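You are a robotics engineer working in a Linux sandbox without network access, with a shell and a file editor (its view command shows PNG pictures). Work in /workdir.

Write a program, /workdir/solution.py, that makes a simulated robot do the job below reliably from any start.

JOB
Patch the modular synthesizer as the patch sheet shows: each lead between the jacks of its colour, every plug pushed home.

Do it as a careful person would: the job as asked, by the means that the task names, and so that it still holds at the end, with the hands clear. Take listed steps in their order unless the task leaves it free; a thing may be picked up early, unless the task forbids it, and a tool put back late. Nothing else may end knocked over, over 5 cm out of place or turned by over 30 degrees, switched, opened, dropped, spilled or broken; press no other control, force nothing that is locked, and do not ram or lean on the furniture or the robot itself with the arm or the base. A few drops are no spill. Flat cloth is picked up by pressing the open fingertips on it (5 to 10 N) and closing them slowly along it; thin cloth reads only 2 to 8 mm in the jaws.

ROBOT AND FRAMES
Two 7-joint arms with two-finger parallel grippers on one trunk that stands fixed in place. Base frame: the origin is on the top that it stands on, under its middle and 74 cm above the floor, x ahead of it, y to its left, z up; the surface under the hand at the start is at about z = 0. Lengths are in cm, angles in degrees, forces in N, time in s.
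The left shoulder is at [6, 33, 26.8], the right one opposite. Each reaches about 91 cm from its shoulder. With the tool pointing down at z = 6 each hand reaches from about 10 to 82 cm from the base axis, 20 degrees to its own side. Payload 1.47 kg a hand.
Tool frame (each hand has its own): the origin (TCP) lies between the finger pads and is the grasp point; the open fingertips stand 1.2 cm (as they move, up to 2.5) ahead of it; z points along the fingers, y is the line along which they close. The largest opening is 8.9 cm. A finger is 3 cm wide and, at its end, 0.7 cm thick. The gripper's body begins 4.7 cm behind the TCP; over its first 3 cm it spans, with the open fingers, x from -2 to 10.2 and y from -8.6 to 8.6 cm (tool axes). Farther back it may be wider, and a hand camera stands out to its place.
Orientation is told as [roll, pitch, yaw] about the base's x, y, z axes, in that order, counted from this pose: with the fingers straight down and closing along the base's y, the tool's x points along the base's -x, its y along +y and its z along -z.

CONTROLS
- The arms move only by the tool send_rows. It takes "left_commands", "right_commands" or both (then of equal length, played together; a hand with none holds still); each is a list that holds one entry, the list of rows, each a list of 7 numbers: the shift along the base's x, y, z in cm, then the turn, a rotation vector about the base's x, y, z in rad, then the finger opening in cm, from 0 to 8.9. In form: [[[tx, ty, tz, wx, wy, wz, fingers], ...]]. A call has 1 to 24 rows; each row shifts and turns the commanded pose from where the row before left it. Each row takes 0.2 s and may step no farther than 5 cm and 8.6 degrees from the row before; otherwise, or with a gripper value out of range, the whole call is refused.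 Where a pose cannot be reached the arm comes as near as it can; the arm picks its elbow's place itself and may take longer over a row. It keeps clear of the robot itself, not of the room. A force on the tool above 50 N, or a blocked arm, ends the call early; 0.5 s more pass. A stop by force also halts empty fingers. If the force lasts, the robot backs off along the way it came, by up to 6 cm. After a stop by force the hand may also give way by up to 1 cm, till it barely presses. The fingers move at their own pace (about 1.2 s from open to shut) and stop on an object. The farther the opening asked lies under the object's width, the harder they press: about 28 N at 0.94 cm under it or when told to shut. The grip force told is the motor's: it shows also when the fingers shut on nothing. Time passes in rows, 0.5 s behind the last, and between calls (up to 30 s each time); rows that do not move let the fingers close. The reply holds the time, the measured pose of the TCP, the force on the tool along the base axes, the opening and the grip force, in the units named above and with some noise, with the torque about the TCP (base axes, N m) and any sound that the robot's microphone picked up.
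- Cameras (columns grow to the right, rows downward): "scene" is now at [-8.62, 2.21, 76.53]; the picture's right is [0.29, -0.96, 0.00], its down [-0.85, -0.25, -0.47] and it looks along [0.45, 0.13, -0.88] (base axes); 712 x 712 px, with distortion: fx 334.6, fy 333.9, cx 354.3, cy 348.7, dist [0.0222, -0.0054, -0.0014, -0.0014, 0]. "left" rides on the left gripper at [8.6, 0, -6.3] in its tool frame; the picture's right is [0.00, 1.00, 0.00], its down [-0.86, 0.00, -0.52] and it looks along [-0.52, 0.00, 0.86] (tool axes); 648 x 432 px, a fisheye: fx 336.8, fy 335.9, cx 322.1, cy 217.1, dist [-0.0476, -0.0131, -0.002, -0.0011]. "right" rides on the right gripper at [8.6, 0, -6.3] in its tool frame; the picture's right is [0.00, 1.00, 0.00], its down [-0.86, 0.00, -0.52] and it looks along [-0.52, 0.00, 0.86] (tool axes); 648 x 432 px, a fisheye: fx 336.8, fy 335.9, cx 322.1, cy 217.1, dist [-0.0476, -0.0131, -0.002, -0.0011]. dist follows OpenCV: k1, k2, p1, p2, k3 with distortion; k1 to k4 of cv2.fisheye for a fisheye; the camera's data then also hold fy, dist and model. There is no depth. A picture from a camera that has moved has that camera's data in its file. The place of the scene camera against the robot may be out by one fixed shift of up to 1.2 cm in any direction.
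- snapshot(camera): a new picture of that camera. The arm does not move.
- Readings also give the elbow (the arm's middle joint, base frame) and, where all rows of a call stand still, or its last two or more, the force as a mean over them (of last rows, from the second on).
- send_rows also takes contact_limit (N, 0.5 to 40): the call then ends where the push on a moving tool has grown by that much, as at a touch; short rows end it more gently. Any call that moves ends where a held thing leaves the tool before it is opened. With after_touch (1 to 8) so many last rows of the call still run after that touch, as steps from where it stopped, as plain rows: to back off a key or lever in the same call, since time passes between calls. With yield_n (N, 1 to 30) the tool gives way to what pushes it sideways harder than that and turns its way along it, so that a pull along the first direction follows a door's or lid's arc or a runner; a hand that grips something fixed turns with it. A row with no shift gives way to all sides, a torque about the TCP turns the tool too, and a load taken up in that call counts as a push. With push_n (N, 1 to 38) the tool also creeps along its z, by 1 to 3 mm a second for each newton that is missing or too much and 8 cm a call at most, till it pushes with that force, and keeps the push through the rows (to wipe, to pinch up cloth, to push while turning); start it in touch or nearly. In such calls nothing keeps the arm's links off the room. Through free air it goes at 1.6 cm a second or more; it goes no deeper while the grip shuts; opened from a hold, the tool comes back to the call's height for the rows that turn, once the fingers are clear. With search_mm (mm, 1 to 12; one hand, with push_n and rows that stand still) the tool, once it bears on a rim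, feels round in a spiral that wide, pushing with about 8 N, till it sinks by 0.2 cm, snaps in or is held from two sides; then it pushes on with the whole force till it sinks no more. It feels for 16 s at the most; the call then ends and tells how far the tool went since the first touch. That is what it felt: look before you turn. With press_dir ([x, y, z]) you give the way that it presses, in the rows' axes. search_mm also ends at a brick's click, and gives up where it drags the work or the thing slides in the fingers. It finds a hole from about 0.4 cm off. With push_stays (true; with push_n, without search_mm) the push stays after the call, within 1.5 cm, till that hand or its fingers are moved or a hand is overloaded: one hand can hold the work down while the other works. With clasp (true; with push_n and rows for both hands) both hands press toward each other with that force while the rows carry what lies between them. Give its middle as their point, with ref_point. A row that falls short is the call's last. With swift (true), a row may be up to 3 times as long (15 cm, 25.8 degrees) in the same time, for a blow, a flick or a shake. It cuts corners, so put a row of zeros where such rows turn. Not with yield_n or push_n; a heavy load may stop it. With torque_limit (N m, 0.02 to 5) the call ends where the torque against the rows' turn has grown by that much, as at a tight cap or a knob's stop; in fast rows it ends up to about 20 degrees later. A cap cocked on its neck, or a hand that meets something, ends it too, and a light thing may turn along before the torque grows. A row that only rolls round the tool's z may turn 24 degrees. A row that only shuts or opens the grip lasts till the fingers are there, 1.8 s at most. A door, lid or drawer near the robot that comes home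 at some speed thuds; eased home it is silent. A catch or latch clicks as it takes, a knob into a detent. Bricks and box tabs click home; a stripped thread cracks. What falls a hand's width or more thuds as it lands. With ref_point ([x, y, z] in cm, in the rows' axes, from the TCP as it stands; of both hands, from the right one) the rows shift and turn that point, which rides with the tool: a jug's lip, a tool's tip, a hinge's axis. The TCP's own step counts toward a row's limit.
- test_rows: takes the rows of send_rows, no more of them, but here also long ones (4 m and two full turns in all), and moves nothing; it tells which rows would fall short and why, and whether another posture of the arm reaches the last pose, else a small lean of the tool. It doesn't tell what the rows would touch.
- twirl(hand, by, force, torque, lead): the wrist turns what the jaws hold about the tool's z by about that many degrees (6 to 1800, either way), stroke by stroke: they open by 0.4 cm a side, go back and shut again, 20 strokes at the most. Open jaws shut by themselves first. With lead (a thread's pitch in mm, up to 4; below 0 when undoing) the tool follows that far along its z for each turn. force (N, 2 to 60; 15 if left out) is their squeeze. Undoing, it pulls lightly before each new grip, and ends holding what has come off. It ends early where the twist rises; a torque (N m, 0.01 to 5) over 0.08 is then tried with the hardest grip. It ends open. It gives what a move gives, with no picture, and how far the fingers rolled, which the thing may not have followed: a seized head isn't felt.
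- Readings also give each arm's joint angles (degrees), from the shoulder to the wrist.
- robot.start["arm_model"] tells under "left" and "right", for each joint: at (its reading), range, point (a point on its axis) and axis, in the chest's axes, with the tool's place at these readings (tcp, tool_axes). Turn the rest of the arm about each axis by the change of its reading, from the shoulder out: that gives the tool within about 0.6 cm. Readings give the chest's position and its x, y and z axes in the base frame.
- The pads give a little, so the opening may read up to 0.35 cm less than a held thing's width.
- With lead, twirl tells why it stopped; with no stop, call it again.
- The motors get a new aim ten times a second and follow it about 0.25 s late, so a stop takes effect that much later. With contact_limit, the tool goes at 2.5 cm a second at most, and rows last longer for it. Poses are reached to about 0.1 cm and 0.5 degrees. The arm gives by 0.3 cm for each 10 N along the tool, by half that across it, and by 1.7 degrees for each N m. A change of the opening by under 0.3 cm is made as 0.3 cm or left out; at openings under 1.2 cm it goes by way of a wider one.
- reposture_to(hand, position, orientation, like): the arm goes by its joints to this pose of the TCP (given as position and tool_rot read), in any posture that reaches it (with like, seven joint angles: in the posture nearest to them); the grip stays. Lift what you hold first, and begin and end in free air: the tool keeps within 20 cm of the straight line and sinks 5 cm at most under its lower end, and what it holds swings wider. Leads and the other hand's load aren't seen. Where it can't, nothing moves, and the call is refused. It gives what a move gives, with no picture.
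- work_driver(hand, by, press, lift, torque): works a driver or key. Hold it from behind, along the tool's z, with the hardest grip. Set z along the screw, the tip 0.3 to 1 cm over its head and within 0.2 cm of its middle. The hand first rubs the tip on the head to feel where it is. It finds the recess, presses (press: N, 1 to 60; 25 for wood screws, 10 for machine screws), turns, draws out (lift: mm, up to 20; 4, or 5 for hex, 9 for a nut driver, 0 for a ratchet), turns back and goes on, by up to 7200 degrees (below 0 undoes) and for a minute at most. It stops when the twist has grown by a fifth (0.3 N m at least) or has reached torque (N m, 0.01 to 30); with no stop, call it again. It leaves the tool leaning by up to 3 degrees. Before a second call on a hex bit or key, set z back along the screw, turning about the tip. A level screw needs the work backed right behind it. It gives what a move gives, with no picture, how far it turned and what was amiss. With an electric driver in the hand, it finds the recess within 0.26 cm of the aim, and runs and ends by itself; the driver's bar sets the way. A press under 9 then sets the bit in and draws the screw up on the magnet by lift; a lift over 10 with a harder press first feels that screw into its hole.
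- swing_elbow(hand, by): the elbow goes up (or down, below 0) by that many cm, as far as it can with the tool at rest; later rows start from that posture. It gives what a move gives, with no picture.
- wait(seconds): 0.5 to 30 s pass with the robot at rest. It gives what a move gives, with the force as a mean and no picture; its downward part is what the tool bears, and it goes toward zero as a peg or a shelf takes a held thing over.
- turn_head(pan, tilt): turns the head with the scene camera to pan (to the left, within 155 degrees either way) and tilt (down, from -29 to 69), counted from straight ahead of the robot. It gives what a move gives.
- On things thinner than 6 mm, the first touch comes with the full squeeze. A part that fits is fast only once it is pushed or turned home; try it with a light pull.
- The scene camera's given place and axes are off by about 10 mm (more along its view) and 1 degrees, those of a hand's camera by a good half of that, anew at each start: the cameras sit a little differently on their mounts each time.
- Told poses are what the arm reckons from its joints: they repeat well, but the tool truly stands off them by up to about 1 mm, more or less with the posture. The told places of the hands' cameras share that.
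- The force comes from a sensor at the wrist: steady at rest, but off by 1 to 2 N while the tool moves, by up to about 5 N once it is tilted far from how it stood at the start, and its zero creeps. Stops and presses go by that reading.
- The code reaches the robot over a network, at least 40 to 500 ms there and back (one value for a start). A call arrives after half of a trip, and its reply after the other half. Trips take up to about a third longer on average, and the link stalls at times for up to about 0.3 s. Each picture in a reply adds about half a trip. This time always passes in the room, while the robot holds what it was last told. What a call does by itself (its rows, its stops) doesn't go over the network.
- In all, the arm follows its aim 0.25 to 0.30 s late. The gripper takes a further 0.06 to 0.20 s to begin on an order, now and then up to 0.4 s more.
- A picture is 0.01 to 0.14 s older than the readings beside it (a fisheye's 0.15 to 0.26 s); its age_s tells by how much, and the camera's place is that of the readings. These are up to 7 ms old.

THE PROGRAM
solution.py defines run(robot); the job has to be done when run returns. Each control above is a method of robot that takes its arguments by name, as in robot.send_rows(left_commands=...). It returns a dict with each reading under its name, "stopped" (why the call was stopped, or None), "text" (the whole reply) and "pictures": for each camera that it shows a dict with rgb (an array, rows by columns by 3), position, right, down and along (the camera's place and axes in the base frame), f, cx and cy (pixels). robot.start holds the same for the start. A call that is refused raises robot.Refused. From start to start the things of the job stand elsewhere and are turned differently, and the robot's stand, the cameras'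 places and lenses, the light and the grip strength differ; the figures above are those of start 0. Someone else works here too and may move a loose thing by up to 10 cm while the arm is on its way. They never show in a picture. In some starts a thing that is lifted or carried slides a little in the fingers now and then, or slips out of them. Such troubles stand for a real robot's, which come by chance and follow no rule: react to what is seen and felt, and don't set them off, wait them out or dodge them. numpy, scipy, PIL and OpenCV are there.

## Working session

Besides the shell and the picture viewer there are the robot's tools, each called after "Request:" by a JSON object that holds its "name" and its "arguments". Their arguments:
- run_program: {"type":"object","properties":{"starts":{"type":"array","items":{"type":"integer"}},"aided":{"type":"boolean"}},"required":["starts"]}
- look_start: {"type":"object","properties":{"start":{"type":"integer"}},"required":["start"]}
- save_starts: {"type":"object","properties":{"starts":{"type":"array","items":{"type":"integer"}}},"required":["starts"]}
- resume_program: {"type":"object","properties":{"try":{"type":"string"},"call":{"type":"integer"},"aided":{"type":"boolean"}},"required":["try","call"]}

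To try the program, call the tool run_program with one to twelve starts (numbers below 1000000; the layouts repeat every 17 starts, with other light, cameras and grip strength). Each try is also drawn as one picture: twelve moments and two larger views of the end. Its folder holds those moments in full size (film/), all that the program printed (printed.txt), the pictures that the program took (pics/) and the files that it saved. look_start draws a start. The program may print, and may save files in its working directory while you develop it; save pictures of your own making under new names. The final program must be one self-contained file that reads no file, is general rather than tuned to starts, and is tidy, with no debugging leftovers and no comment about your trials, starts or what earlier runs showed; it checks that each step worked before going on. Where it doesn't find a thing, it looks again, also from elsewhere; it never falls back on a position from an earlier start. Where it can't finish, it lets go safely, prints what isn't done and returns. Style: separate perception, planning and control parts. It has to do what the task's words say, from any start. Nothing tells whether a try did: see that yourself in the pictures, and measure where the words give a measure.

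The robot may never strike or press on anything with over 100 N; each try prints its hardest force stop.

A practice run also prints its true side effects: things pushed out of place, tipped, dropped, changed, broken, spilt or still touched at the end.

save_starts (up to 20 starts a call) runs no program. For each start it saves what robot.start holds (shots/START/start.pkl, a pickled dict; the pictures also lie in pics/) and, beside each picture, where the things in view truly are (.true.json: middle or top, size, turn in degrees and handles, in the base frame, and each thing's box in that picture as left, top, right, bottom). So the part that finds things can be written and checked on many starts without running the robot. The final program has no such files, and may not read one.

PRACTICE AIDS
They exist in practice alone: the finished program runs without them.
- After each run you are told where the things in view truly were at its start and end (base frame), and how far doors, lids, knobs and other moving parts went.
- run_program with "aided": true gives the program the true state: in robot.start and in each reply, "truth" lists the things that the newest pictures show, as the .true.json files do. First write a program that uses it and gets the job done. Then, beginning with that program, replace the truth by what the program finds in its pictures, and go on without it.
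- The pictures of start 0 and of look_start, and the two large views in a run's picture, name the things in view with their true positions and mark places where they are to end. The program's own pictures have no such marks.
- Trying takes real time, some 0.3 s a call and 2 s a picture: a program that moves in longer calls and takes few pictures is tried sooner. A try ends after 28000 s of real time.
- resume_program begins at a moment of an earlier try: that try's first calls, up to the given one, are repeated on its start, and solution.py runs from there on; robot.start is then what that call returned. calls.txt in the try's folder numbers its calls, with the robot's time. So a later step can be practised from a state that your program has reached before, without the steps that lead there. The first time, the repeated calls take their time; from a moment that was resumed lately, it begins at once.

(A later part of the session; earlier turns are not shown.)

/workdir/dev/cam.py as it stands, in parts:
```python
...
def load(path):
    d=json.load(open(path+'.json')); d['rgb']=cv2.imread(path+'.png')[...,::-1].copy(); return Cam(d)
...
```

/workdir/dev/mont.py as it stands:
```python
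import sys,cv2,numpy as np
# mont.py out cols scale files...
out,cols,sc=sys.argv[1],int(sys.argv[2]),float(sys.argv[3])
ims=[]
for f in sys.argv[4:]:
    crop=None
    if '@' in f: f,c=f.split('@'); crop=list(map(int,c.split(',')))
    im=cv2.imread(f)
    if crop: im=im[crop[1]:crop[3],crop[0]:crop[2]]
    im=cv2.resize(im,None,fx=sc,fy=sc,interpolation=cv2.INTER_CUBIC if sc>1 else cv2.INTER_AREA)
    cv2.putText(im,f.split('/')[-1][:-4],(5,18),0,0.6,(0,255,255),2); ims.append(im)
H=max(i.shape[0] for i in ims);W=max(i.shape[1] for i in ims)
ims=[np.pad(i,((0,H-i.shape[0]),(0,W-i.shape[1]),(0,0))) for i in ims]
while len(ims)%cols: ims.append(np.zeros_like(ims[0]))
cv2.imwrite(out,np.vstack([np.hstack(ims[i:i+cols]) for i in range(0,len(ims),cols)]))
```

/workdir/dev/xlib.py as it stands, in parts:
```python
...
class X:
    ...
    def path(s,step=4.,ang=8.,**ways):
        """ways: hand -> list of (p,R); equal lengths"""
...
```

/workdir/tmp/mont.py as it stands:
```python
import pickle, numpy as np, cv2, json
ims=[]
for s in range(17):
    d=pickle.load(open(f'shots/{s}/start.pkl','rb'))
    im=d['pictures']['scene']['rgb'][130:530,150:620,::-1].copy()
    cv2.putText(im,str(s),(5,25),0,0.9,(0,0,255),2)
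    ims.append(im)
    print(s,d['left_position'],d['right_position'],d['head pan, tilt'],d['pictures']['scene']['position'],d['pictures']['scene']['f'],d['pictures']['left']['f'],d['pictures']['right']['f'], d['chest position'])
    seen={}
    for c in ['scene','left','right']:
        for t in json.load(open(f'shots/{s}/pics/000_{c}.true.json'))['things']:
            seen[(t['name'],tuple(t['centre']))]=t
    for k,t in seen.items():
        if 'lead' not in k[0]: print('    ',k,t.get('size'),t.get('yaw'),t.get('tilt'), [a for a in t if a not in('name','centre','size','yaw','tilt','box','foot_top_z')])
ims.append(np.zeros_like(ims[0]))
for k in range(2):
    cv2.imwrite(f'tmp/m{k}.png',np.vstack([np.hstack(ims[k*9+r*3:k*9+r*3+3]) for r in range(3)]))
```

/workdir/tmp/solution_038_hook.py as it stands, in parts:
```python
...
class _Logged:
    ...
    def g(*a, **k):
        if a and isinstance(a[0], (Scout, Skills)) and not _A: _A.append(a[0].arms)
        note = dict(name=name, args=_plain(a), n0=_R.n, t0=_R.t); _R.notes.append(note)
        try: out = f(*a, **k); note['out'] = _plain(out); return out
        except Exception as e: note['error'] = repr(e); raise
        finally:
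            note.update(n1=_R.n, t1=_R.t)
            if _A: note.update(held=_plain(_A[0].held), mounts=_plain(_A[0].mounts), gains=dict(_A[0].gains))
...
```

Request:
{"name": "run_program", "arguments": {"starts": [148,149,150,151,152,153,154,155,156,157,158,144], "aided": true}}

```text
start 148: the program ran to its end; ended at 261 s after 130 calls; force stops 0; side effects: none; picture: runs/041_start148/film.png
truly, at the start (base frame, cm): red patch lead middle [30.4, 55.5, 0.8]; red plug middle [20.6, 57.5, 1.1], turned -90.0 degrees; red plug middle [20.6, 53.5, 1.1], turned -90.0 degrees; yellow patch lead middle [30.4, 47.5, 0.8]; yellow plug middle [20.6, 49.5, 1.1], turned -90.0 degrees; yellow plug middle [20.6, 45.5, 1.1], turned -90.0 degrees; green patch lead middle [31.0, -5.0, 0.8]; green plug middle [21.4, -2.2, 1.1], turned -95.0 degrees; green plug middle [21.1, -6.2, 1.1], turned -95.0 degrees; blue patch lead middle [30.2, -13.0, 0.8]; blue plug middle [20.7, -10.2, 1.1], turned -95.0 degrees; blue plug middle [20.4, -14.1, 1.1], turned -95.0 degrees; purple patch lead middle [29.6, -20.9, 0.8]; purple plug middle [20.1, -18.1, 1.1], turned -95.0 degrees; purple plug middle [19.7, -22.1, 1.1], turned -95.0 degrees; teal t-shirt middle [32.2, 73.2, 4.8], its own corners (two of the hem, then the upper outer ends) [[33.1, 63.8, 0.7], [30.3, 74.2, 0.6], [45.2, 65.1, 1.6], [26.3, 66.3, 0.5]], the middle of its top edge [35.5, 84.2, 0.9], 12% lying open
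truly, at the end (base frame, cm): red patch lead middle [21.0, 32.7, 6.7]; red plug middle [26.2, 36.9, 6.4], turned -145.0 degrees; red plug middle [22.1, 25.9, 6.4], turned 50.0 degrees; yellow patch lead middle [30.4, 47.5, 0.8]; yellow plug middle [20.6, 49.5, 1.1], turned -90.0 degrees; yellow plug middle [20.6, 45.5, 1.1], turned -90.0 degrees; green patch lead middle [31.0, -5.2, 0.8]; green plug middle [21.4, -2.2, 1.1], turned -95.0 degrees; green plug middle [21.2, -6.5, 1.1], turned -98.0 degrees; blue patch lead middle [30.2, -13.0, 0.8]; blue plug middle [20.7, -10.2, 1.1], turned -95.0 degrees; blue plug middle [20.4, -14.1, 1.1], turned -95.0 degrees; purple patch lead middle [29.6, -20.9, 0.8]; purple plug middle [20.1, -18.1, 1.1], turned -95.0 degrees; purple plug middle [19.7, -22.1, 1.1], turned -95.0 degrees; teal t-shirt middle [32.2, 73.2, 4.8], its own corners (two of the hem, then the upper outer ends) [[33.1, 63.8, 0.7], [30.3, 74.2, 0.6], [45.2, 65.1, 1.6], [26.3, 66.3, 0.5]], the middle of its top edge [35.5, 84.2, 0.9], 12% lying open
faults {'red': 'hung'} leads ['red']
  [inject] red hung call 42
  [injected drop] left [  33.03   -9.98   46.5  -200.1     0.2 ] call 42
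  [width after] 0.0
Mishap: the plug slipped out of the left hand
Mishap: the right hand cannot get at the free red plug
RESULT {'red': True}
cpu 31.4 t 261.0

start 149: the program ran to its end; ended at 237 s after 124 calls; force stops 0; side effects: none; picture: runs/041_start149/film.png
truly, at the start (base frame, cm): red patch lead middle [25.4, 60.5, 0.8]; red plug middle [15.6, 62.5, 1.1], turned -90.0 degrees; red plug middle [15.6, 58.5, 1.1], turned -90.0 degrees; yellow patch lead middle [25.4, 52.5, 0.8]; yellow plug middle [15.6, 54.5, 1.1], turned -90.0 degrees; yellow plug middle [15.6, 50.5, 1.1], turned -90.0 degrees; green patch lead middle [25.4, 1.5, 0.8]; green plug middle [15.6, 3.5, 1.1], turned -90.0 degrees; green plug middle [15.6, -0.5, 1.1], turned -90.0 degrees; blue patch lead middle [25.4, -6.5, 0.8]; blue plug middle [15.6, -4.5, 1.1], turned -90.0 degrees; blue plug middle [15.6, -8.5, 1.1], turned -90.0 degrees; purple patch lead middle [25.4, -14.5, 0.8]; purple plug middle [15.6, -12.5, 1.1], turned -90.0 degrees; purple plug middle [15.6, -16.5, 1.1], turned -90.0 degrees; teal t-shirt middle [27.2, 78.2, 4.8], its own corners (two of the hem, then the upper outer ends) [[28.1, 68.8, 0.7], [25.3, 79.2, 0.6], [40.2, 70.1, 1.6], [21.3, 71.3, 0.5]], the middle of its top edge [30.5, 89.2, 0.9], 12% lying open
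truly, at the end (base frame, cm): red patch lead middle [16.1, 36.4, 7.3]; red plug middle [17.4, 30.2, 6.4], turned -24.0 degrees; red plug middle [21.0, 41.5, 6.5], turned 115.0 degrees; yellow patch lead middle [25.4, 52.5, 0.8]; yellow plug middle [15.7, 54.5, 1.1], turned -90.0 degrees; yellow plug middle [15.7, 50.5, 1.1], turned -90.0 degrees; green patch lead middle [25.4, 1.5, 0.8]; green plug middle [15.6, 3.5, 1.1], turned -90.0 degrees; green plug middle [15.6, -0.5, 1.1], turned -90.0 degrees; blue patch lead middle [25.4, -6.5, 0.8]; blue plug middle [15.6, -4.5, 1.1], turned -90.0 degrees; blue plug middle [15.6, -8.5, 1.1], turned -90.0 degrees; purple patch lead middle [25.4, -14.5, 0.8]; purple plug middle [15.6, -12.5, 1.1], turned -90.0 degrees; purple plug middle [15.6, -16.5, 1.1], turned -90.0 degrees; teal t-shirt middle [27.2, 78.2, 4.8], its own corners (two of the hem, then the upper outer ends) [[28.1, 68.8, 0.7], [25.3, 79.2, 0.6], [40.2, 70.1, 1.6], [21.3, 71.3, 0.5]], the middle of its top edge [30.5, 89.2, 0.9], 12% lying open
faults {'red': 'lift'} leads ['red']
  [inject] red lift call 38
  [injected drop] left [ 21.99  58.49  21.61 -33.    39.7 ] call 40
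  [width after] 0.0
Mishap: the plug slipped out of the left hand
Mishap: the left hand cannot get at the free red plug
RESULT {'red': True}
cpu 32.5 t 237.0

start 150: the program ran to its end; ended at 289 s after 129 calls; force stops 0; side effects: none; picture: runs/041_start150/film.png
truly, at the start (base frame, cm): red patch lead middle [30.4, 65.4, 0.8]; red plug middle [20.7, 67.5, 1.1], turned -90.0 degrees; red plug middle [20.7, 63.5, 1.1], turned -90.0 degrees; yellow patch lead middle [30.4, 57.5, 0.8]; yellow plug middle [20.7, 59.5, 1.1], turned -90.0 degrees; yellow plug middle [20.7, 55.5, 1.1], turned -90.0 degrees; green patch lead middle [30.4, 6.5, 0.8]; green plug middle [20.7, 8.5, 1.1], turned -90.0 degrees; green plug middle [20.7, 4.5, 1.1], turned -90.0 degrees; blue patch lead middle [30.4, -1.5, 0.8]; blue plug middle [20.6, 0.5, 1.1], turned -90.0 degrees; blue plug middle [20.6, -3.5, 1.1], turned -90.0 degrees; purple patch lead middle [30.4, -9.5, 0.8]; purple plug middle [20.6, -7.5, 1.1], turned -90.0 degrees; purple plug middle [20.6, -11.5, 1.1], turned -90.0 degrees; teal t-shirt middle [32.3, 83.2, 4.8], its own corners (two of the hem, then the upper outer ends) [[33.1, 73.8, 0.7], [30.4, 84.2, 0.6], [45.2, 75.1, 1.6], [26.3, 76.3, 0.5]], the middle of its top edge [35.5, 94.2, 0.9], 12% lying open
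truly, at the end (base frame, cm): red patch lead middle [30.4, 65.4, 0.8]; red plug middle [20.7, 67.5, 1.1], turned -90.0 degrees; red plug middle [20.7, 63.5, 1.1], turned -90.0 degrees; yellow patch lead middle [30.4, 57.5, 0.8]; yellow plug middle [20.7, 59.5, 1.1], turned -90.0 degrees; yellow plug middle [20.7, 55.5, 1.1], turned -90.0 degrees; green patch lead middle [28.3, 0.9, 1.3]; green plug middle [20.8, 7.3, 1.1], turned -120.0 degrees; green plug middle [23.0, 7.7, 1.3], turned -160.0 degrees; blue patch lead middle [30.4, -1.5, 0.8]; blue plug middle [20.6, 0.5, 1.1], turned -90.0 degrees; blue plug middle [20.6, -3.5, 1.1], turned -90.0 degrees; purple patch lead middle [30.4, -9.5, 0.8]; purple plug middle [20.6, -7.5, 1.1], turned -90.0 degrees; purple plug middle [20.6, -11.5, 1.1], turned -90.0 degrees; teal t-shirt middle [32.3, 83.2, 4.8], its own corners (two of the hem, then the upper outer ends) [[33.1, 73.8, 0.7], [30.4, 84.2, 0.6], [45.2, 75.1, 1.6], [26.3, 76.3, 0.5]], the middle of its top edge [35.5, 94.2, 0.9], 12% lying open
faults {'green': 'lift'} leads ['green']
  [inject] green lift call 36
  [injected drop] right [ 25.71   4.54  24.08 -39.8   36.  ] call 37
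  [width after] 0.0
Mishap: the plug slipped out of the right hand
Mishap: no green plug was found within reach
Mishap: no green plug was found within reach
Mishap: no green plug was found within reach
Mishap: no green plug was found within reach
RESULT {'green': False}
cpu 88.5 t 289.2

start 151: the program ran to its end; ended at 228 s after 114 calls; force stops 0; side effects: none; picture: runs/041_start151/film.png
truly, at the start (base frame, cm): red patch lead middle [30.4, 60.5, 0.8]; red plug middle [20.6, 62.5, 1.1], turned -90.0 degrees; red plug middle [20.6, 58.5, 1.1], turned -90.0 degrees; yellow patch lead middle [30.4, 52.5, 0.8]; yellow plug middle [20.6, 54.5, 1.1], turned -90.0 degrees; yellow plug middle [20.6, 50.5, 1.1], turned -90.0 degrees; green patch lead middle [30.7, -1.1, 0.8]; green plug middle [21.3, 2.4, 1.1], turned -99.0 degrees; green plug middle [20.7, -1.5, 1.1], turned -99.0 degrees; blue patch lead middle [29.4, -9.0, 0.8]; blue plug middle [20.1, -5.5, 1.1], turned -99.0 degrees; blue plug middle [19.5, -9.4, 1.1], turned -99.0 degrees; purple patch lead middle [28.1, -16.9, 0.8]; purple plug middle [18.8, -13.4, 1.1], turned -99.0 degrees; purple plug middle [18.2, -17.3, 1.1], turned -99.0 degrees; wide lead tray middle [27.0, -8.6, 0.5], turned -99.0 degrees
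truly, at the end (base frame, cm): red patch lead middle [26.7, 33.1, 13.5]; red plug middle [27.0, 40.5, 6.4], turned 105.0 degrees; red plug middle [22.7, 29.6, 6.4], turned -91.0 degrees; yellow patch lead middle [30.4, 52.5, 0.8]; yellow plug middle [20.6, 54.5, 1.1], turned -90.0 degrees; yellow plug middle [20.6, 50.5, 1.1], turned -90.0 degrees; green patch lead middle [30.7, -1.1, 0.8]; green plug middle [21.3, 2.4, 1.1], turned -99.0 degrees; green plug middle [20.7, -1.5, 1.1], turned -99.0 degrees; blue patch lead middle [29.4, -9.0, 0.8]; blue plug middle [20.1, -5.5, 1.1], turned -99.0 degrees; blue plug middle [19.5, -9.4, 1.1], turned -99.0 degrees; purple patch lead middle [28.1, -16.9, 0.8]; purple plug middle [18.8, -13.4, 1.1], turned -99.0 degrees; purple plug middle [18.2, -17.3, 1.1], turned -99.0 degrees; teal t-shirt middle [32.2, 78.2, 4.8], its own corners (two of the hem, then the upper outer ends) [[33.1, 68.8, 0.7], [30.3, 79.2, 0.6], [45.2, 70.1, 1.6], [26.3, 71.3, 0.5]], the middle of its top edge [35.5, 89.2, 0.9], 12% lying open
faults {'red': 'lift'} leads ['red']
  [inject] red lift call 38
  [injected drop] left [ 24.79  58.49  19.07 -26.7   44.3 ] call 40
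  [width after] 0.0
Mishap: the plug slipped out of the left hand
RESULT {'red': True}
cpu 27.0 t 228.2

start 152: the program ran to its end; ended at 211 s after 103 calls; force stops 0; side effects: none; picture: runs/041_start152/film.png
truly, at the start (base frame, cm): red patch lead middle [30.4, 60.4, 0.8]; red plug middle [20.7, 62.5, 1.1], turned -90.0 degrees; red plug middle [20.7, 58.5, 1.1], turned -90.0 degrees; yellow patch lead middle [30.4, 52.5, 0.8]; yellow plug middle [20.7, 54.5, 1.1], turned -90.0 degrees; yellow plug middle [20.7, 50.5, 1.1], turned -90.0 degrees; green patch lead middle [31.7, -1.2, 0.8]; green plug middle [22.5, 2.5, 1.1], turned -100.0 degrees; green plug middle [21.8, -1.4, 1.1], turned -100.0 degrees; blue patch lead middle [30.3, -9.1, 0.8]; blue plug middle [21.1, -5.3, 1.1], turned -100.0 degrees; blue plug middle [20.4, -9.3, 1.1], turned -100.0 degrees; purple patch lead middle [28.9, -16.9, 0.8]; purple plug middle [19.6, -13.2, 1.1], turned -100.0 degrees; purple plug middle [18.9, -17.1, 1.1], turned -100.0 degrees; teal t-shirt middle [32.3, 78.2, 4.8], its own corners (two of the hem, then the upper outer ends) [[33.1, 68.8, 0.7], [30.4, 79.2, 0.6], [45.2, 70.1, 1.6], [26.3, 71.3, 0.5]], the middle of its top edge [35.5, 89.2, 0.9], 12% lying open
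truly, at the end (base frame, cm): red patch lead middle [22.4, 36.8, 7.0]; red plug middle [23.2, 30.2, 6.4], turned -34.0 degrees; red plug middle [28.2, 40.8, 6.5], turned 107.0 degrees; yellow patch lead middle [30.4, 52.5, 0.8]; yellow plug middle [20.7, 54.5, 1.1], turned -90.0 degrees; yellow plug middle [20.7, 50.5, 1.1], turned -90.0 degrees; green patch lead middle [31.7, -1.2, 0.8]; green plug middle [22.5, 2.5, 1.1], turned -100.0 degrees; green plug middle [21.8, -1.4, 1.1], turned -100.0 degrees; blue patch lead middle [30.3, -9.1, 0.8]; blue plug middle [21.1, -5.3, 1.1], turned -100.0 degrees; blue plug middle [20.4, -9.3, 1.1], turned -100.0 degrees; purple patch lead middle [28.9, -16.9, 0.8]; purple plug middle [19.6, -13.2, 1.1], turned -100.0 degrees; purple plug middle [18.9, -17.1, 1.1], turned -100.0 degrees; teal t-shirt middle [32.3, 78.2, 4.8], its own corners (two of the hem, then the upper outer ends) [[33.1, 68.8, 0.7], [30.4, 79.2, 0.6], [45.2, 70.1, 1.6], [26.3, 71.3, 0.5]], the middle of its top edge [35.5, 89.2, 0.9], 12% lying open
faults {'red': 'carry_a'} leads ['red']
  [inject] red carry_a call 49
  [injected drop] right [ 26.66  14.36  17.73 147.3  -33.1 ] call 50
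  [width after] 0.0
Mishap: the plug slipped out of the right hand
RESULT {'red': True}
cpu 25.3 t 210.5

start 153: the program ran to its end; ended at 599 s after 363 calls; force stops 0; side effects: none; picture: runs/041_start153/film.png
truly, at the start (base frame, cm): red patch lead middle [30.4, 55.4, 0.8]; red plug middle [20.7, 57.5, 1.1], turned -90.0 degrees; red plug middle [20.7, 53.5, 1.1], turned -90.0 degrees; yellow patch lead middle [30.4, 47.5, 0.8]; yellow plug middle [20.7, 49.5, 1.1], turned -90.0 degrees; yellow plug middle [20.7, 45.5, 1.1], turned -90.0 degrees; green patch lead middle [29.2, -3.7, 0.8]; green plug middle [19.4, -1.9, 1.1], turned -89.0 degrees; green plug middle [19.5, -5.9, 1.1], turned -89.0 degrees; blue patch lead middle [29.3, -11.7, 0.8]; blue plug middle [19.6, -9.9, 1.1], turned -89.0 degrees; blue plug middle [19.7, -13.9, 1.1], turned -89.0 degrees; purple patch lead middle [29.5, -19.6, 0.8]; purple plug middle [19.8, -17.9, 1.1], turned -89.0 degrees; purple plug middle [19.9, -21.9, 1.1], turned -89.0 degrees; teal t-shirt middle [32.3, 73.2, 4.8], its own corners (two of the hem, then the upper outer ends) [[33.1, 63.8, 0.7], [30.4, 74.2, 0.6], [45.2, 65.1, 1.6], [26.3, 66.3, 0.5]], the middle of its top edge [35.5, 84.2, 0.9], 12% lying open
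truly, at the end (base frame, cm): green patch lead middle [29.2, -3.7, 0.8]; green plug middle [19.4, -1.9, 1.1], turned -89.0 degrees; green plug middle [19.5, -5.9, 1.1], turned -89.0 degrees; blue patch lead middle [23.2, 16.5, 8.4]; blue plug middle [26.6, 8.7, 6.4], turned 66.0 degrees; blue plug middle [22.3, 19.6, 6.4], turned -162.0 degrees; purple patch lead middle [29.5, -19.6, 0.8]; purple plug middle [19.8, -17.9, 1.1], turned -89.0 degrees; purple plug middle [19.9, -21.9, 1.1], turned -89.0 degrees; teal t-shirt middle [32.3, 73.2, 4.8], its own corners (two of the hem, then the upper outer ends) [[33.1, 63.8, 0.7], [30.4, 74.2, 0.6], [45.2, 65.1, 1.6], [26.3, 66.3, 0.5]], the middle of its top edge [35.5, 84.2, 0.9], 12% lying open; orange polishing cloth middle [31.1, -38.5, 1.7], its own corners [[24.6, -32.3, 0.1], [22.1, -39.9, 0.6], [39.2, -40.6, 0.1], [35.6, -29.4, 0.1]], 26% lying open; t-shirt basket middle [34.5, 74.0, 4.3], turned 0.0 degrees; wide lead tray middle [27.0, -11.7, 0.5], turned -89.0 degrees
faults {'blue': 'lift'} leads ['blue']
  [inject] blue lift call 35
  [injected drop] right [ 25.13  -9.81  24.11 -38.5   36.1 ] call 36
  [width after] 0.0
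Mishap: the plug slipped out of the right hand
Mishap: the pin did not find its jack
Mishap: the right hand missed the blue plug
Mishap: the right hand cannot get at the free blue plug
Mishap: the pin met nothing at the panel
RESULT {'blue': True}
cpu 32.0 t 599.1

start 154: the program ran to its end; ended at 336 s after 135 calls; force stops 0; side effects: none; picture: runs/041_start154/film.png
truly, at the start (base frame, cm): red patch lead middle [26.5, 65.7, 0.8]; red plug middle [16.6, 67.4, 1.1], turned -88.0 degrees; red plug middle [16.8, 63.4, 1.1], turned -88.0 degrees; yellow patch lead middle [26.8, 57.8, 0.8]; yellow plug middle [17.0, 59.4, 1.1], turned -88.0 degrees; yellow plug middle [17.1, 55.4, 1.1], turned -88.0 degrees; green patch lead middle [24.5, 6.1, 0.8]; green plug middle [14.6, 7.5, 1.1], turned -87.0 degrees; green plug middle [14.8, 3.5, 1.1], turned -87.0 degrees; blue patch lead middle [24.8, -1.9, 0.8]; blue plug middle [15.0, -0.5, 1.1], turned -87.0 degrees; blue plug middle [15.3, -4.5, 1.1], turned -87.0 degrees; purple patch lead middle [25.3, -9.9, 0.8]; purple plug middle [15.5, -8.4, 1.1], turned -87.0 degrees; purple plug middle [15.7, -12.4, 1.1], turned -87.0 degrees; teal t-shirt middle [27.2, 83.2, 4.8], its own corners (two of the hem, then the upper outer ends) [[28.1, 73.8, 0.7], [25.3, 84.2, 0.6], [40.2, 75.1, 1.6], [21.3, 76.3, 0.5]], the middle of its top edge [30.5, 94.2, 0.9], 12% lying open
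truly, at the end (base frame, cm): red patch lead middle [23.8, 3.1, 2.2]; red plug middle [16.9, 5.6, 1.5], turned 44.0 degrees; red plug middle [23.3, -3.2, 1.3], turned 64.0 degrees; green patch lead middle [24.4, 6.1, 0.8]; green plug middle [14.6, 7.8, 1.1], turned -88.0 degrees; green plug middle [14.8, 3.5, 1.1], turned -87.0 degrees; blue patch lead middle [24.9, -1.9, 0.8]; blue plug middle [15.1, -0.5, 1.1], turned -87.0 degrees; blue plug middle [15.3, -4.4, 1.1], turned -87.0 degrees; purple patch lead middle [25.3, -9.9, 0.8]; purple plug middle [15.5, -8.4, 1.1], turned -87.0 degrees; purple plug middle [15.7, -12.4, 1.1], turned -87.0 degrees; teal t-shirt middle [27.2, 83.2, 4.8], its own corners (two of the hem, then the upper outer ends) [[28.1, 73.8, 0.7], [25.3, 84.2, 0.6], [40.2, 75.1, 1.6], [21.3, 76.3, 0.5]], the middle of its top edge [30.5, 94.2, 0.9], 12% lying open; orange polishing cloth middle [26.1, -28.4, 1.7], its own corners [[19.7, -22.3, 0.1], [17.1, -29.9, 0.6], [34.2, -30.6, 0.1], [30.6, -19.4, 0.1]], 26% lying open; t-shirt basket middle [29.5, 84.0, 4.3], turned 0.0 degrees; narrow lead tray middle [24.2, 61.7, 0.5], turned -88.0 degrees
faults {'red': 'hung'} leads ['red']
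  [inject] red hung call 43
  [injected drop] left [  32.98   -0.1    46.5  -200.3    -0.3 ] call 43
  [width after] 0.0
Mishap: the plug slipped out of the left hand
Mishap: the right hand cannot get at the free red plug
Mishap: the right hand cannot get the red plug to its jack
Mishap: the right hand cannot get the red plug to its jack
Mishap: the right hand cannot get the red plug to its jack
Mishap: the right hand cannot get at the free red plug
Mishap: the right hand cannot get at the free red plug
RESULT {'red': False}
cpu 71.0 t 336.2

start 155: the program ran to its end; ended at 234 s after 107 calls; force stops 0; side effects: none; picture: runs/041_start155/film.png
truly, at the start (base frame, cm): red patch lead middle [25.4, 65.5, 0.8]; red plug middle [15.6, 67.5, 1.1], turned -90.0 degrees; red plug middle [15.6, 63.5, 1.1], turned -90.0 degrees; yellow patch lead middle [25.4, 57.5, 0.8]; yellow plug middle [15.6, 59.5, 1.1], turned -90.0 degrees; yellow plug middle [15.6, 55.5, 1.1], turned -90.0 degrees; green patch lead middle [22.5, 6.6, 0.8]; green plug middle [12.7, 8.2, 1.1], turned -87.0 degrees; green plug middle [12.9, 4.2, 1.1], turned -87.0 degrees; blue patch lead middle [22.9, -1.4, 0.8]; blue plug middle [13.1, 0.2, 1.1], turned -87.0 degrees; blue plug middle [13.3, -3.8, 1.1], turned -87.0 degrees; purple patch lead middle [23.3, -9.3, 0.8]; purple plug middle [13.5, -7.8, 1.1], turned -87.0 degrees; purple plug middle [13.6, -11.8, 1.1], turned -87.0 degrees; orange polishing cloth middle [26.1, -28.4, 1.7], its own corners [[19.7, -22.3, 0.1], [17.1, -29.9, 0.6], [34.2, -30.6, 0.1], [30.6, -19.4, 0.1]], 26% lying open
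truly, at the end (base frame, cm): red patch lead middle [25.4, 65.5, 0.8]; red plug middle [15.6, 67.5, 1.1], turned -90.0 degrees; red plug middle [15.6, 63.5, 1.1], turned -90.0 degrees; yellow patch lead middle [31.6, 51.3, 1.9]; yellow plug middle [25.4, 55.8, 1.3], turned -53.0 degrees; yellow plug middle [22.3, 54.5, 1.1], turned -113.0 degrees; green patch lead middle [22.5, 6.6, 0.8]; green plug middle [12.7, 8.2, 1.1], turned -87.0 degrees; green plug middle [12.9, 4.2, 1.1], turned -87.0 degrees; blue patch lead middle [22.9, -1.4, 0.8]; blue plug middle [13.1, 0.2, 1.1], turned -87.0 degrees; blue plug middle [13.3, -3.8, 1.1], turned -87.0 degrees; purple patch lead middle [23.3, -9.3, 0.8]; purple plug middle [13.5, -7.8, 1.1], turned -87.0 degrees; purple plug middle [13.6, -11.8, 1.1], turned -87.0 degrees; teal t-shirt middle [27.2, 83.2, 4.8], its own corners (two of the hem, then the upper outer ends) [[28.1, 73.8, 0.7], [25.3, 84.2, 0.6], [40.2, 75.1, 1.6], [21.3, 76.3, 0.5]], the middle of its top edge [30.5, 94.2, 0.9], 12% lying open
faults {'yellow': 'lift'} leads ['yellow']
  [inject] yellow lift call 40
  [injected drop] left [ 27.66  59.59  39.1  -80.    11.8 ] call 42
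  [width after] 0.0
Mishap: the plug slipped out of the left hand
Mishap: no yellow plug was found within reach
Mishap: the yellow plug is not where it was
Mishap: the yellow plug is not where it was
Mishap: the yellow plug is not where it was
RESULT {'yellow': False}
cpu 61.7 t 233.9

start 156: the program ran to its end; ended at 258 s after 136 calls; force stops 0; side effects: none; picture: runs/041_start156/film.png
truly, at the start (base frame, cm): red patch lead middle [37.7, 60.9, 0.8]; red plug middle [27.8, 62.5, 1.1], turned -87.0 degrees; red plug middle [28.0, 58.5, 1.1], turned -87.0 degrees; yellow patch lead middle [38.0, 52.9, 0.8]; yellow plug middle [28.2, 54.5, 1.1], turned -87.0 degrees; yellow plug middle [28.4, 50.5, 1.1], turned -87.0 degrees; green patch lead middle [35.4, 1.5, 0.8]; green plug middle [25.7, 3.5, 1.1], turned -90.0 degrees; green plug middle [25.6, -0.5, 1.1], turned -90.0 degrees; blue patch lead middle [35.4, -6.5, 0.8]; blue plug middle [25.6, -4.5, 1.1], turned -90.0 degrees; blue plug middle [25.6, -8.5, 1.1], turned -90.0 degrees; purple patch lead middle [35.4, -14.5, 0.8]; purple plug middle [25.6, -12.5, 1.1], turned -90.0 degrees; purple plug middle [25.6, -16.5, 1.1], turned -90.0 degrees; wide lead tray middle [33.0, -6.5, 0.5], turned -90.0 degrees
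truly, at the end (base frame, cm): red patch lead middle [37.7, 60.9, 0.8]; yellow patch lead middle [38.0, 52.9, 0.8]; green patch lead middle [35.4, 1.5, 0.8]; green plug middle [25.7, 3.6, 1.1], turned -90.0 degrees; green plug middle [25.6, -0.5, 1.1], turned -92.0 degrees; blue patch lead middle [24.2, 17.2, 7.1]; blue plug middle [29.1, 13.1, 6.4], turned 178.0 degrees; blue plug middle [25.8, 24.4, 6.4], turned -121.0 degrees; purple patch lead middle [35.4, -14.4, 0.8]; purple plug middle [25.7, -12.5, 1.1], turned -90.0 degrees; purple plug middle [25.7, -16.4, 1.1], turned -90.0 degrees; teal t-shirt middle [37.3, 78.2, 4.8], its own corners (two of the hem, then the upper outer ends) [[38.1, 68.8, 0.7], [35.4, 79.2, 0.6], [50.2, 70.1, 1.6], [31.3, 71.3, 0.5]], the middle of its top edge [40.5, 89.2, 0.9], 12% lying open; orange polishing cloth middle [36.1, -33.5, 1.7], its own corners [[29.6, -27.3, 0.1], [27.1, -34.9, 0.6], [44.2, -35.6, 0.1], [40.6, -24.4, 0.1]], 26% lying open; t-shirt basket middle [39.5, 79.0, 4.3], turned 0.0 degrees; narrow lead tray middle [35.4, 56.8, 0.5], turned -87.0 degrees
faults {'blue': 'hung'} leads ['blue']
  [inject] blue hung call 38
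  [injected drop] right [  33.     -5.87   46.49 -200.1     0.  ] call 38
  [width after] 0.0
Mishap: the plug slipped out of the right hand
Mishap: the right hand missed the blue plug
Mishap: the right hand cannot get at the free blue plug
RESULT {'blue': True}
cpu 31.4 t 258.4

start 157: the program ran to its end; ended at 232 s after 108 calls; force stops 0; side effects: none; picture: runs/041_start157/film.png
truly, at the start (base frame, cm): red patch lead middle [25.4, 55.5, 0.8]; red plug middle [15.7, 57.5, 1.1], turned -90.0 degrees; red plug middle [15.7, 53.5, 1.1], turned -90.0 degrees; yellow patch lead middle [25.4, 47.5, 0.8]; yellow plug middle [15.7, 49.5, 1.1], turned -90.0 degrees; yellow plug middle [15.7, 45.5, 1.1], turned -90.0 degrees; green patch lead middle [24.9, -3.3, 0.8]; green plug middle [15.1, -1.6, 1.1], turned -88.0 degrees; green plug middle [15.2, -5.6, 1.1], turned -88.0 degrees; blue patch lead middle [25.1, -11.3, 0.8]; blue plug middle [15.4, -9.6, 1.1], turned -88.0 degrees; blue plug middle [15.5, -13.6, 1.1], turned -88.0 degrees; purple patch lead middle [25.4, -19.3, 0.8]; purple plug middle [15.6, -17.6, 1.1], turned -88.0 degrees; purple plug middle [15.7, -21.6, 1.1], turned -88.0 degrees; teal t-shirt middle [27.3, 73.2, 4.8], its own corners (two of the hem, then the upper outer ends) [[28.1, 63.8, 0.7], [25.4, 74.2, 0.6], [40.2, 65.1, 1.6], [21.3, 66.3, 0.5]], the middle of its top edge [30.5, 84.2, 0.9], 12% lying open
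truly, at the end (base frame, cm): yellow plug middle [15.7, 49.5, 1.1], turned -90.0 degrees; green patch lead middle [24.9, -3.3, 0.8]; green plug middle [15.1, -1.6, 1.1], turned -88.0 degrees; green plug middle [15.3, -5.6, 1.1], turned -88.0 degrees; blue patch lead middle [16.3, 14.5, 10.1]; blue plug middle [20.7, 8.7, 6.4], turned 81.0 degrees; blue plug middle [17.5, 20.0, 6.4], turned -176.0 degrees; purple patch lead middle [25.4, -19.3, 0.8]; purple plug middle [15.6, -17.6, 1.1], turned -88.0 degrees; purple plug middle [15.7, -21.6, 1.1], turned -88.0 degrees; teal t-shirt middle [27.3, 73.2, 4.8], its own corners (two of the hem, then the upper outer ends) [[28.1, 63.8, 0.7], [25.4, 74.2, 0.6], [40.2, 65.1, 1.6], [21.3, 66.3, 0.5]], the middle of its top edge [30.5, 84.2, 0.9], 12% lying open; t-shirt basket middle [29.5, 74.0, 4.3], turned 0.0 degrees; orange polishing cloth middle [26.1, -38.5, 1.7], its own corners [[19.6, -32.3, 0.1], [17.1, -39.9, 0.6], [34.2, -40.6, 0.1], [30.6, -29.4, 0.1]], 26% lying open; wide lead tray middle [22.8, -11.4, 0.5], turned -88.0 degrees; narrow lead tray middle [23.0, 51.5, 0.5], turned -90.0 degrees
faults {'blue': 'carry_a'} leads ['blue']
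  [inject] blue carry_a call 45
  [injected drop] right [  28.82   -2.92   34.76 -198.1   -12.1 ] call 46
  [width after] 0.0
Mishap: the plug slipped out of the right hand
Mishap: the right hand cannot get at the free blue plug
RESULT {'blue': True}
cpu 26.1 t 232.0

start 158: the program ran to its end; ended at 205 s after 100 calls; force stops 0; side effects: synth red lead is still touched; picture: runs/041_start158/film.png
truly, at the start (base frame, cm): red patch lead middle [25.4, 60.5, 0.8]; red plug middle [15.6, 62.5, 1.1], turned -90.0 degrees; red plug middle [15.6, 58.5, 1.1], turned -90.0 degrees; yellow patch lead middle [25.4, 52.5, 0.8]; yellow plug middle [15.6, 54.5, 1.1], turned -90.0 degrees; yellow plug middle [15.6, 50.5, 1.1], turned -90.0 degrees; green patch lead middle [25.4, 1.5, 0.8]; green plug middle [15.6, 3.5, 1.1], turned -90.0 degrees; green plug middle [15.6, -0.5, 1.1], turned -90.0 degrees; blue patch lead middle [25.4, -6.5, 0.8]; blue plug middle [15.6, -4.5, 1.1], turned -90.0 degrees; blue plug middle [15.6, -8.5, 1.1], turned -90.0 degrees; purple patch lead middle [25.4, -14.5, 0.8]; purple plug middle [15.6, -12.5, 1.1], turned -90.0 degrees; purple plug middle [15.6, -16.5, 1.1], turned -90.0 degrees; teal t-shirt middle [27.2, 78.2, 4.8], its own corners (two of the hem, then the upper outer ends) [[28.1, 68.8, 0.7], [25.3, 79.2, 0.6], [40.2, 70.1, 1.6], [21.3, 71.3, 0.5]], the middle of its top edge [30.5, 89.2, 0.9], 12% lying open
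truly, at the end (base frame, cm): red patch lead middle [16.1, 36.2, 13.4]; red plug middle [18.4, 29.4, 6.4], turned -20.0 degrees; red plug middle [21.8, 40.7, 6.4], turned 112.0 degrees; yellow patch lead middle [25.4, 52.5, 0.8]; yellow plug middle [15.6, 54.5, 1.1], turned -90.0 degrees; yellow plug middle [15.6, 50.5, 1.1], turned -90.0 degrees; green patch lead middle [25.4, 1.5, 0.8]; green plug middle [15.6, 3.5, 1.1], turned -90.0 degrees; green plug middle [15.6, -0.5, 1.1], turned -90.0 degrees; blue patch lead middle [25.4, -6.5, 0.8]; blue plug middle [15.6, -4.5, 1.1], turned -90.0 degrees; blue plug middle [15.6, -8.5, 1.1], turned -90.0 degrees; purple patch lead middle [25.4, -14.5, 0.8]; purple plug middle [15.6, -12.5, 1.1], turned -90.0 degrees; purple plug middle [15.6, -16.5, 1.1], turned -90.0 degrees; teal t-shirt middle [27.2, 78.2, 4.8], its own corners (two of the hem, then the upper outer ends) [[28.1, 68.8, 0.7], [25.3, 79.2, 0.6], [40.2, 70.1, 1.6], [21.3, 71.3, 0.5]], the middle of its top edge [30.5, 89.2, 0.9], 12% lying open
faults {'red': 'carry_a'} leads ['red']
  [inject] red carry_a call 49
  [injected drop] right [ 23.52  15.8   17.67 150.   -34.  ] call 50
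  [width after] 0.0
Mishap: the plug slipped out of the right hand
RESULT {'red': True}
cpu 26.4 t 205.2

start 144: the program ran to its end; ended at 288 s after 132 calls; force stops 0; side effects: none; picture: runs/041_start144/film.png
truly, at the start (base frame, cm): red patch lead middle [30.4, 60.4, 0.8]; red plug middle [20.7, 62.5, 1.1], turned -90.0 degrees; red plug middle [20.7, 58.5, 1.1], turned -90.0 degrees; yellow patch lead middle [30.4, 52.5, 0.8]; yellow plug middle [20.7, 54.5, 1.1], turned -90.0 degrees; yellow plug middle [20.7, 50.5, 1.1], turned -90.0 degrees; green patch lead middle [30.4, 1.5, 0.8]; green plug middle [20.7, 3.5, 1.1], turned -90.0 degrees; green plug middle [20.6, -0.5, 1.1], turned -90.0 degrees; blue patch lead middle [30.4, -6.5, 0.8]; blue plug middle [20.6, -4.5, 1.1], turned -90.0 degrees; blue plug middle [20.6, -8.5, 1.1], turned -90.0 degrees; purple patch lead middle [30.4, -14.5, 0.8]; purple plug middle [20.6, -12.5, 1.1], turned -90.0 degrees; purple plug middle [20.6, -16.5, 1.1], turned -90.0 degrees; patch sheet middle [55.1, 20.6, 13.3], turned -82.0 degrees
truly, at the end (base frame, cm): red patch lead middle [30.4, 60.4, 0.8]; red plug middle [20.7, 62.5, 1.1], turned -90.0 degrees; red plug middle [20.7, 58.5, 1.1], turned -90.0 degrees; yellow patch lead middle [20.6, 30.3, 9.0]; yellow plug middle [22.4, 40.2, 6.4], turned 96.0 degrees; yellow plug middle [27.0, 23.8, 6.4], turned -119.0 degrees; green patch lead middle [30.4, 1.5, 0.8]; green plug middle [20.7, 3.5, 1.1], turned -90.0 degrees; green plug middle [20.6, -0.5, 1.1], turned -90.0 degrees; blue patch lead middle [30.4, -6.5, 0.8]; blue plug middle [20.7, -4.5, 1.1], turned -91.0 degrees; blue plug middle [20.6, -8.5, 1.1], turned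 -90.0 degrees; purple patch lead middle [30.4, -14.5, 0.8]; purple plug middle [20.6, -12.5, 1.1], turned -90.0 degrees; purple plug middle [20.6, -16.5, 1.1], turned -90.0 degrees; teal t-shirt middle [32.3, 78.2, 4.8], its own corners (two of the hem, then the upper outer ends) [[33.1, 68.8, 0.7], [30.4, 79.2, 0.6], [45.2, 70.1, 1.6], [26.3, 71.3, 0.5]], the middle of its top edge [35.5, 89.2, 0.9], 12% lying open
faults {'yellow': 'hung'} leads ['yellow']
  [inject] yellow hung call 42
  [injected drop] left [  33.03   -6.54   46.51 -199.8     0.2 ] call 42
  [width after] 0.0
Mishap: the plug slipped out of the left hand
Mishap: the left hand cannot get at the free yellow plug
Mishap: the right hand cannot get at the free yellow plug
RESULT {'yellow': True}
cpu 35.6 t 288.3
```

```bash
cd /workdir; cat > tmp/looks.py <<'EOF'
import pickle,sys,glob,os
import numpy as np; np.set_printoptions(precision=2,suppress=True,linewidth=200)
run,colour,n0=sys.argv[1],sys.argv[2],int(sys.argv[3])
notes=pickle.load(open(run+'/notes.pkl','rb')); log=pickle.load(open(run+'/log.pkl','rb'))
files=sorted(glob.glob(run+'/pics/*.png'),key=lambda f:int(f.split('/')[-1].split('_')[0]))[3:]
idx=dict(zip([i for i,(n,kw,d) in enumerate(log) if n=='snapshot'],files))
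for n in notes:
    if n['n0']<n0: continue
    if n['name']=='find_lying' and n['args'][1]==colour: print('   ',n['n0'],os.path.basename(idx[n['n0']]),n['args'][2],[(p[1],round(np.degrees(np.arctan2(p[2][1],p[2][0])))) for p in n.get('out')])
    if n['name'] in('pick','take_other_end','insert','let_go','unplug','lay_down'): print(n['n0'],n['n1'],n['name'],n['args'][1:],n.get('error',''),{h:(round(np.degrees(np.arctan2(g[2][0],g[2][2]))),g[1]) for h,g in n['held'].items() if g})
EOF
python tmp/looks.py runs/041_start150 green 37 | head -24; python tmp/looks.py runs/041_start155 yellow 42;  python tmp/looks.py runs/041_start154 red 43; python tmp/looks.py runs/041_start153 blue 36
```

```text
39 61 pick ('green', 1) Mishap('no green plug was found within reach') {}
    42 055_right.png [22.56  1.23  5.26] []
    45 059_right.png [35.63  2.73  5.26] []
    49 064_right.png [39.5  25.6   5.26] []
    52 068_right.png [ 25.8  -18.91   5.26] []
    55 073_left.png [27.07 41.08  5.26] []
    58 077_left.png [37.64 55.69  5.26] []
    61 080_left.png [24.83 61.18  5.26] []
61 83 pick ('green', 2) Mishap('no green plug was found within reach') {}
    64 084_right.png [22.56  1.23  5.26] []
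    67 088_right.png [35.63  2.73  5.26] []
    71 093_right.png [39.5  25.6   5.26] []
    74 096_right.png [ 25.8  -18.91   5.26] []
    77 100_left.png [27.07 41.08  5.26] []
    80 103_left.png [37.64 55.69  5.26] []
    83 107_left.png [24.83 61.18  5.26] []
83 105 pick ('green', 3) Mishap('no green plug was found within reach') {}
    86 110_right.png [22.56  1.23  5.26] []
    89 114_right.png [35.63  2.73  5.26] []
    93 119_right.png [39.5  25.6   5.26] []
    96 122_right.png [ 25.8  -18.91   5.26] []
    99 126_left.png [27.07 41.08  5.26] []
    102 129_left.png [37.64 55.69  5.26] []
    105 133_left.png [24.83 61.18  5.26] []
44 69 pick ('yellow', 1) Mishap('no yellow plug was found within reach') {}
    47 061_left.png [30.02 58.5   5.21] []
    50 065_left.png [16.98 63.38  5.21] []
    53 069_left.png [20.17 43.41  5.21] [(array([21.45, 54.9 ,  1.05]), 158)]
    57 074_right.png [33.31 28.53  5.21] []
    60 078_right.png [20.34 25.41  5.21] []
    63 082_right.png [30.54  5.51  5.21] []
    66 085_right.png [17.56  3.38  5.21] []
    69 089_right.png [ 21.75 -16.58   5.21] []
69 80 pick ('yellow', 2) Mishap('the yellow plug is not where it was') {}
    72 092_left.png [30.02 58.5   5.21] []
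    75 096_left.png [16.98 63.38  5.21] []
    78 100_left.png [20.17 43.41  5.21] [(array([21.45, 54.96,  1.05]), 158), (array([38.22, 49.45,  1.05]), 10)]
    80 102_left.png [38.22 49.45  1.05] []
81 92 pick ('yellow', 3) Mishap('the yellow plug is not where it was') {}
    84 107_left.png [30.02 58.5   5.21] []
    87 111_left.png [16.98 63.38  5.21] []
    90 114_left.png [20.17 43.41  5.21] [(array([21.42, 54.96,  1.05]), 157), (array([38.89, 50.19,  1.05]), 25)]
    92 117_left.png [38.89 50.19  1.05] []
93 104 pick ('yellow', 4) Mishap('the yellow plug is not where it was') {}
    96 121_left.png [30.02 58.5   5.21] []
    99 125_left.png [16.98 63.38  5.21] []
    102 128_left.png [20.17 43.41  5.21] [(array([21.48, 54.89,  1.05]), 158), (array([11.86, 59.76,  1.05]), 24)]
    104 131_left.png [11.86 59.76  1.05] []
45 58 pick ('red', 1)  {'right': (90, array([1.83, 0.  , 2.3 ]))}
    50 067_right.png [29.84  4.23  5.31] [(array([32.16,  1.07,  1.05]), 24), (array([28.08, -0.94,  1.05]), -77)]
    52 070_right.png [32.16  1.07  1.05] [(array([32.03,  0.98,  1.05]), 24)]
58 68 take_other_end ('right', 'red', 0)  {'left': (33, array([0.65, 0.  , 3.69])), 'right': (90, array([1.83, 0.  , 2.3 ]))}
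68 72 let_go ('right',)  {'left': (33, array([0.65, 0.  , 3.69]))}
72 80 take_other_end ('left', 'red', 0) Mishap('the right hand cannot get at the free red plug') {'left': (33, array([0.65, 0.  , 3.69]))}
80 91 take_other_end ('left', 'red', 1)  {'left': (33, array([0.65, 0.  , 3.69])), 'right': (33, array([0.63, 0.  , 3.79]))}
91 91 insert ('right', 'red', (2, 1)) Mishap('the right hand cannot get the red plug to its jack') {'left': (33, array([0.65, 0.  , 3.69])), 'right': (33, array([0.63, 0.  , 3.79]))}
91 91 insert ('right', 'red', (2, 1)) Mishap('the right hand cannot get the red plug to its jack') {'left': (33, array([0.65, 0.  , 3.69])), 'right': (33, array([0.63, 0.  , 3.79]))}
91 91 insert ('right', 'red', (2, 1)) Mishap('the right hand cannot get the red plug to its jack') {'left': (33, array([0.65, 0.  , 3.69])), 'right': (33, array([0.63, 0.  , 3.79]))}
91 96 let_go ('right',)  {'left': (33, array([0.65, 0.  , 3.69]))}
96 104 take_other_end ('left', 'red', 0) Mishap('the right hand cannot get at the free red plug') {'left': (33, array([0.65, 0.  , 3.69]))}
104 113 take_other_end ('left', 'red', 1) Mishap('the right hand cannot get at the free red plug') {'left': (33, array([0.65, 0.  , 3.69]))}
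113 124 take_other_end ('left', 'red', 2)  {'left': (33, array([0.65, 0.  , 3.69])), 'right': (33, array([0.61, 0.  , 3.7 ]))}
124 128 let_go ('left',)  {'right': (33, array([0.61, 0.  , 3.7 ]))}
128 133 lay_down ('right',)  {}
38 49 pick ('blue', 1)  {'right': (30, array([-0.04,  0.  ,  4.04]))}
    41 052_right.png [23.88 -7.56  5.24] [(array([ 20.13, -10.72,   1.05]), -173), (array([ 19.72, -14.05,   1.05]), 176)]
    43 055_right.png [ 20.13 -10.72   1.05] [(array([ 20.17, -10.64,   1.05]), -173)]
49 59 take_other_end ('right', 'blue', 0)  {'left': (33, array([0.65, 0.  , 3.71])), 'right': (30, array([-0.04,  0.  ,  4.04]))}
59 127 insert ('right', 'blue', (5, 0)) Mishap('the pin did not find its jack') {'left': (33, array([0.65, 0.  , 3.71])), 'right': (30, array([0.02, 0.01, 3.91]))}
128 229 insert ('right', 'blue', (5, 0)) Mishap('the right hand missed the blue plug') {'left': (33, array([0.65, 0.  , 3.71]))}
230 243 take_other_end ('left', 'blue', 2) Mishap('the right hand cannot get at the free blue plug') {'left': (33, array([0.65, 0.  , 3.71]))}
243 254 take_other_end ('left', 'blue', 3)  {'left': (33, array([0.65, 0.  , 3.71])), 'right': (33, array([ 0.51, -0.  ,  3.75]))}
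254 272 insert ('right', 'blue', (5, 0))  {'left': (33, array([0.65, 0.  , 3.71]))}
272 328 insert ('left', 'blue', (3, 1)) Mishap('the pin met nothing at the panel') {'left': (33, array([1.89, 0.08, 3.04]))}
329 361 insert ('left', 'blue', (3, 1))  {}
```

```bash
cd /workdir; python dev/mont.py tmp/m.png 2 1.0 runs/041_start150/pics/055_right.png runs/041_start150/pics/059_right.png runs/041_start155/pics/061_left.png runs/041_start155/pics/065_left.png runs/041_start155/pics/100_left.png runs/041_start155/pics/102_left.png
```

```text
(no output)
```

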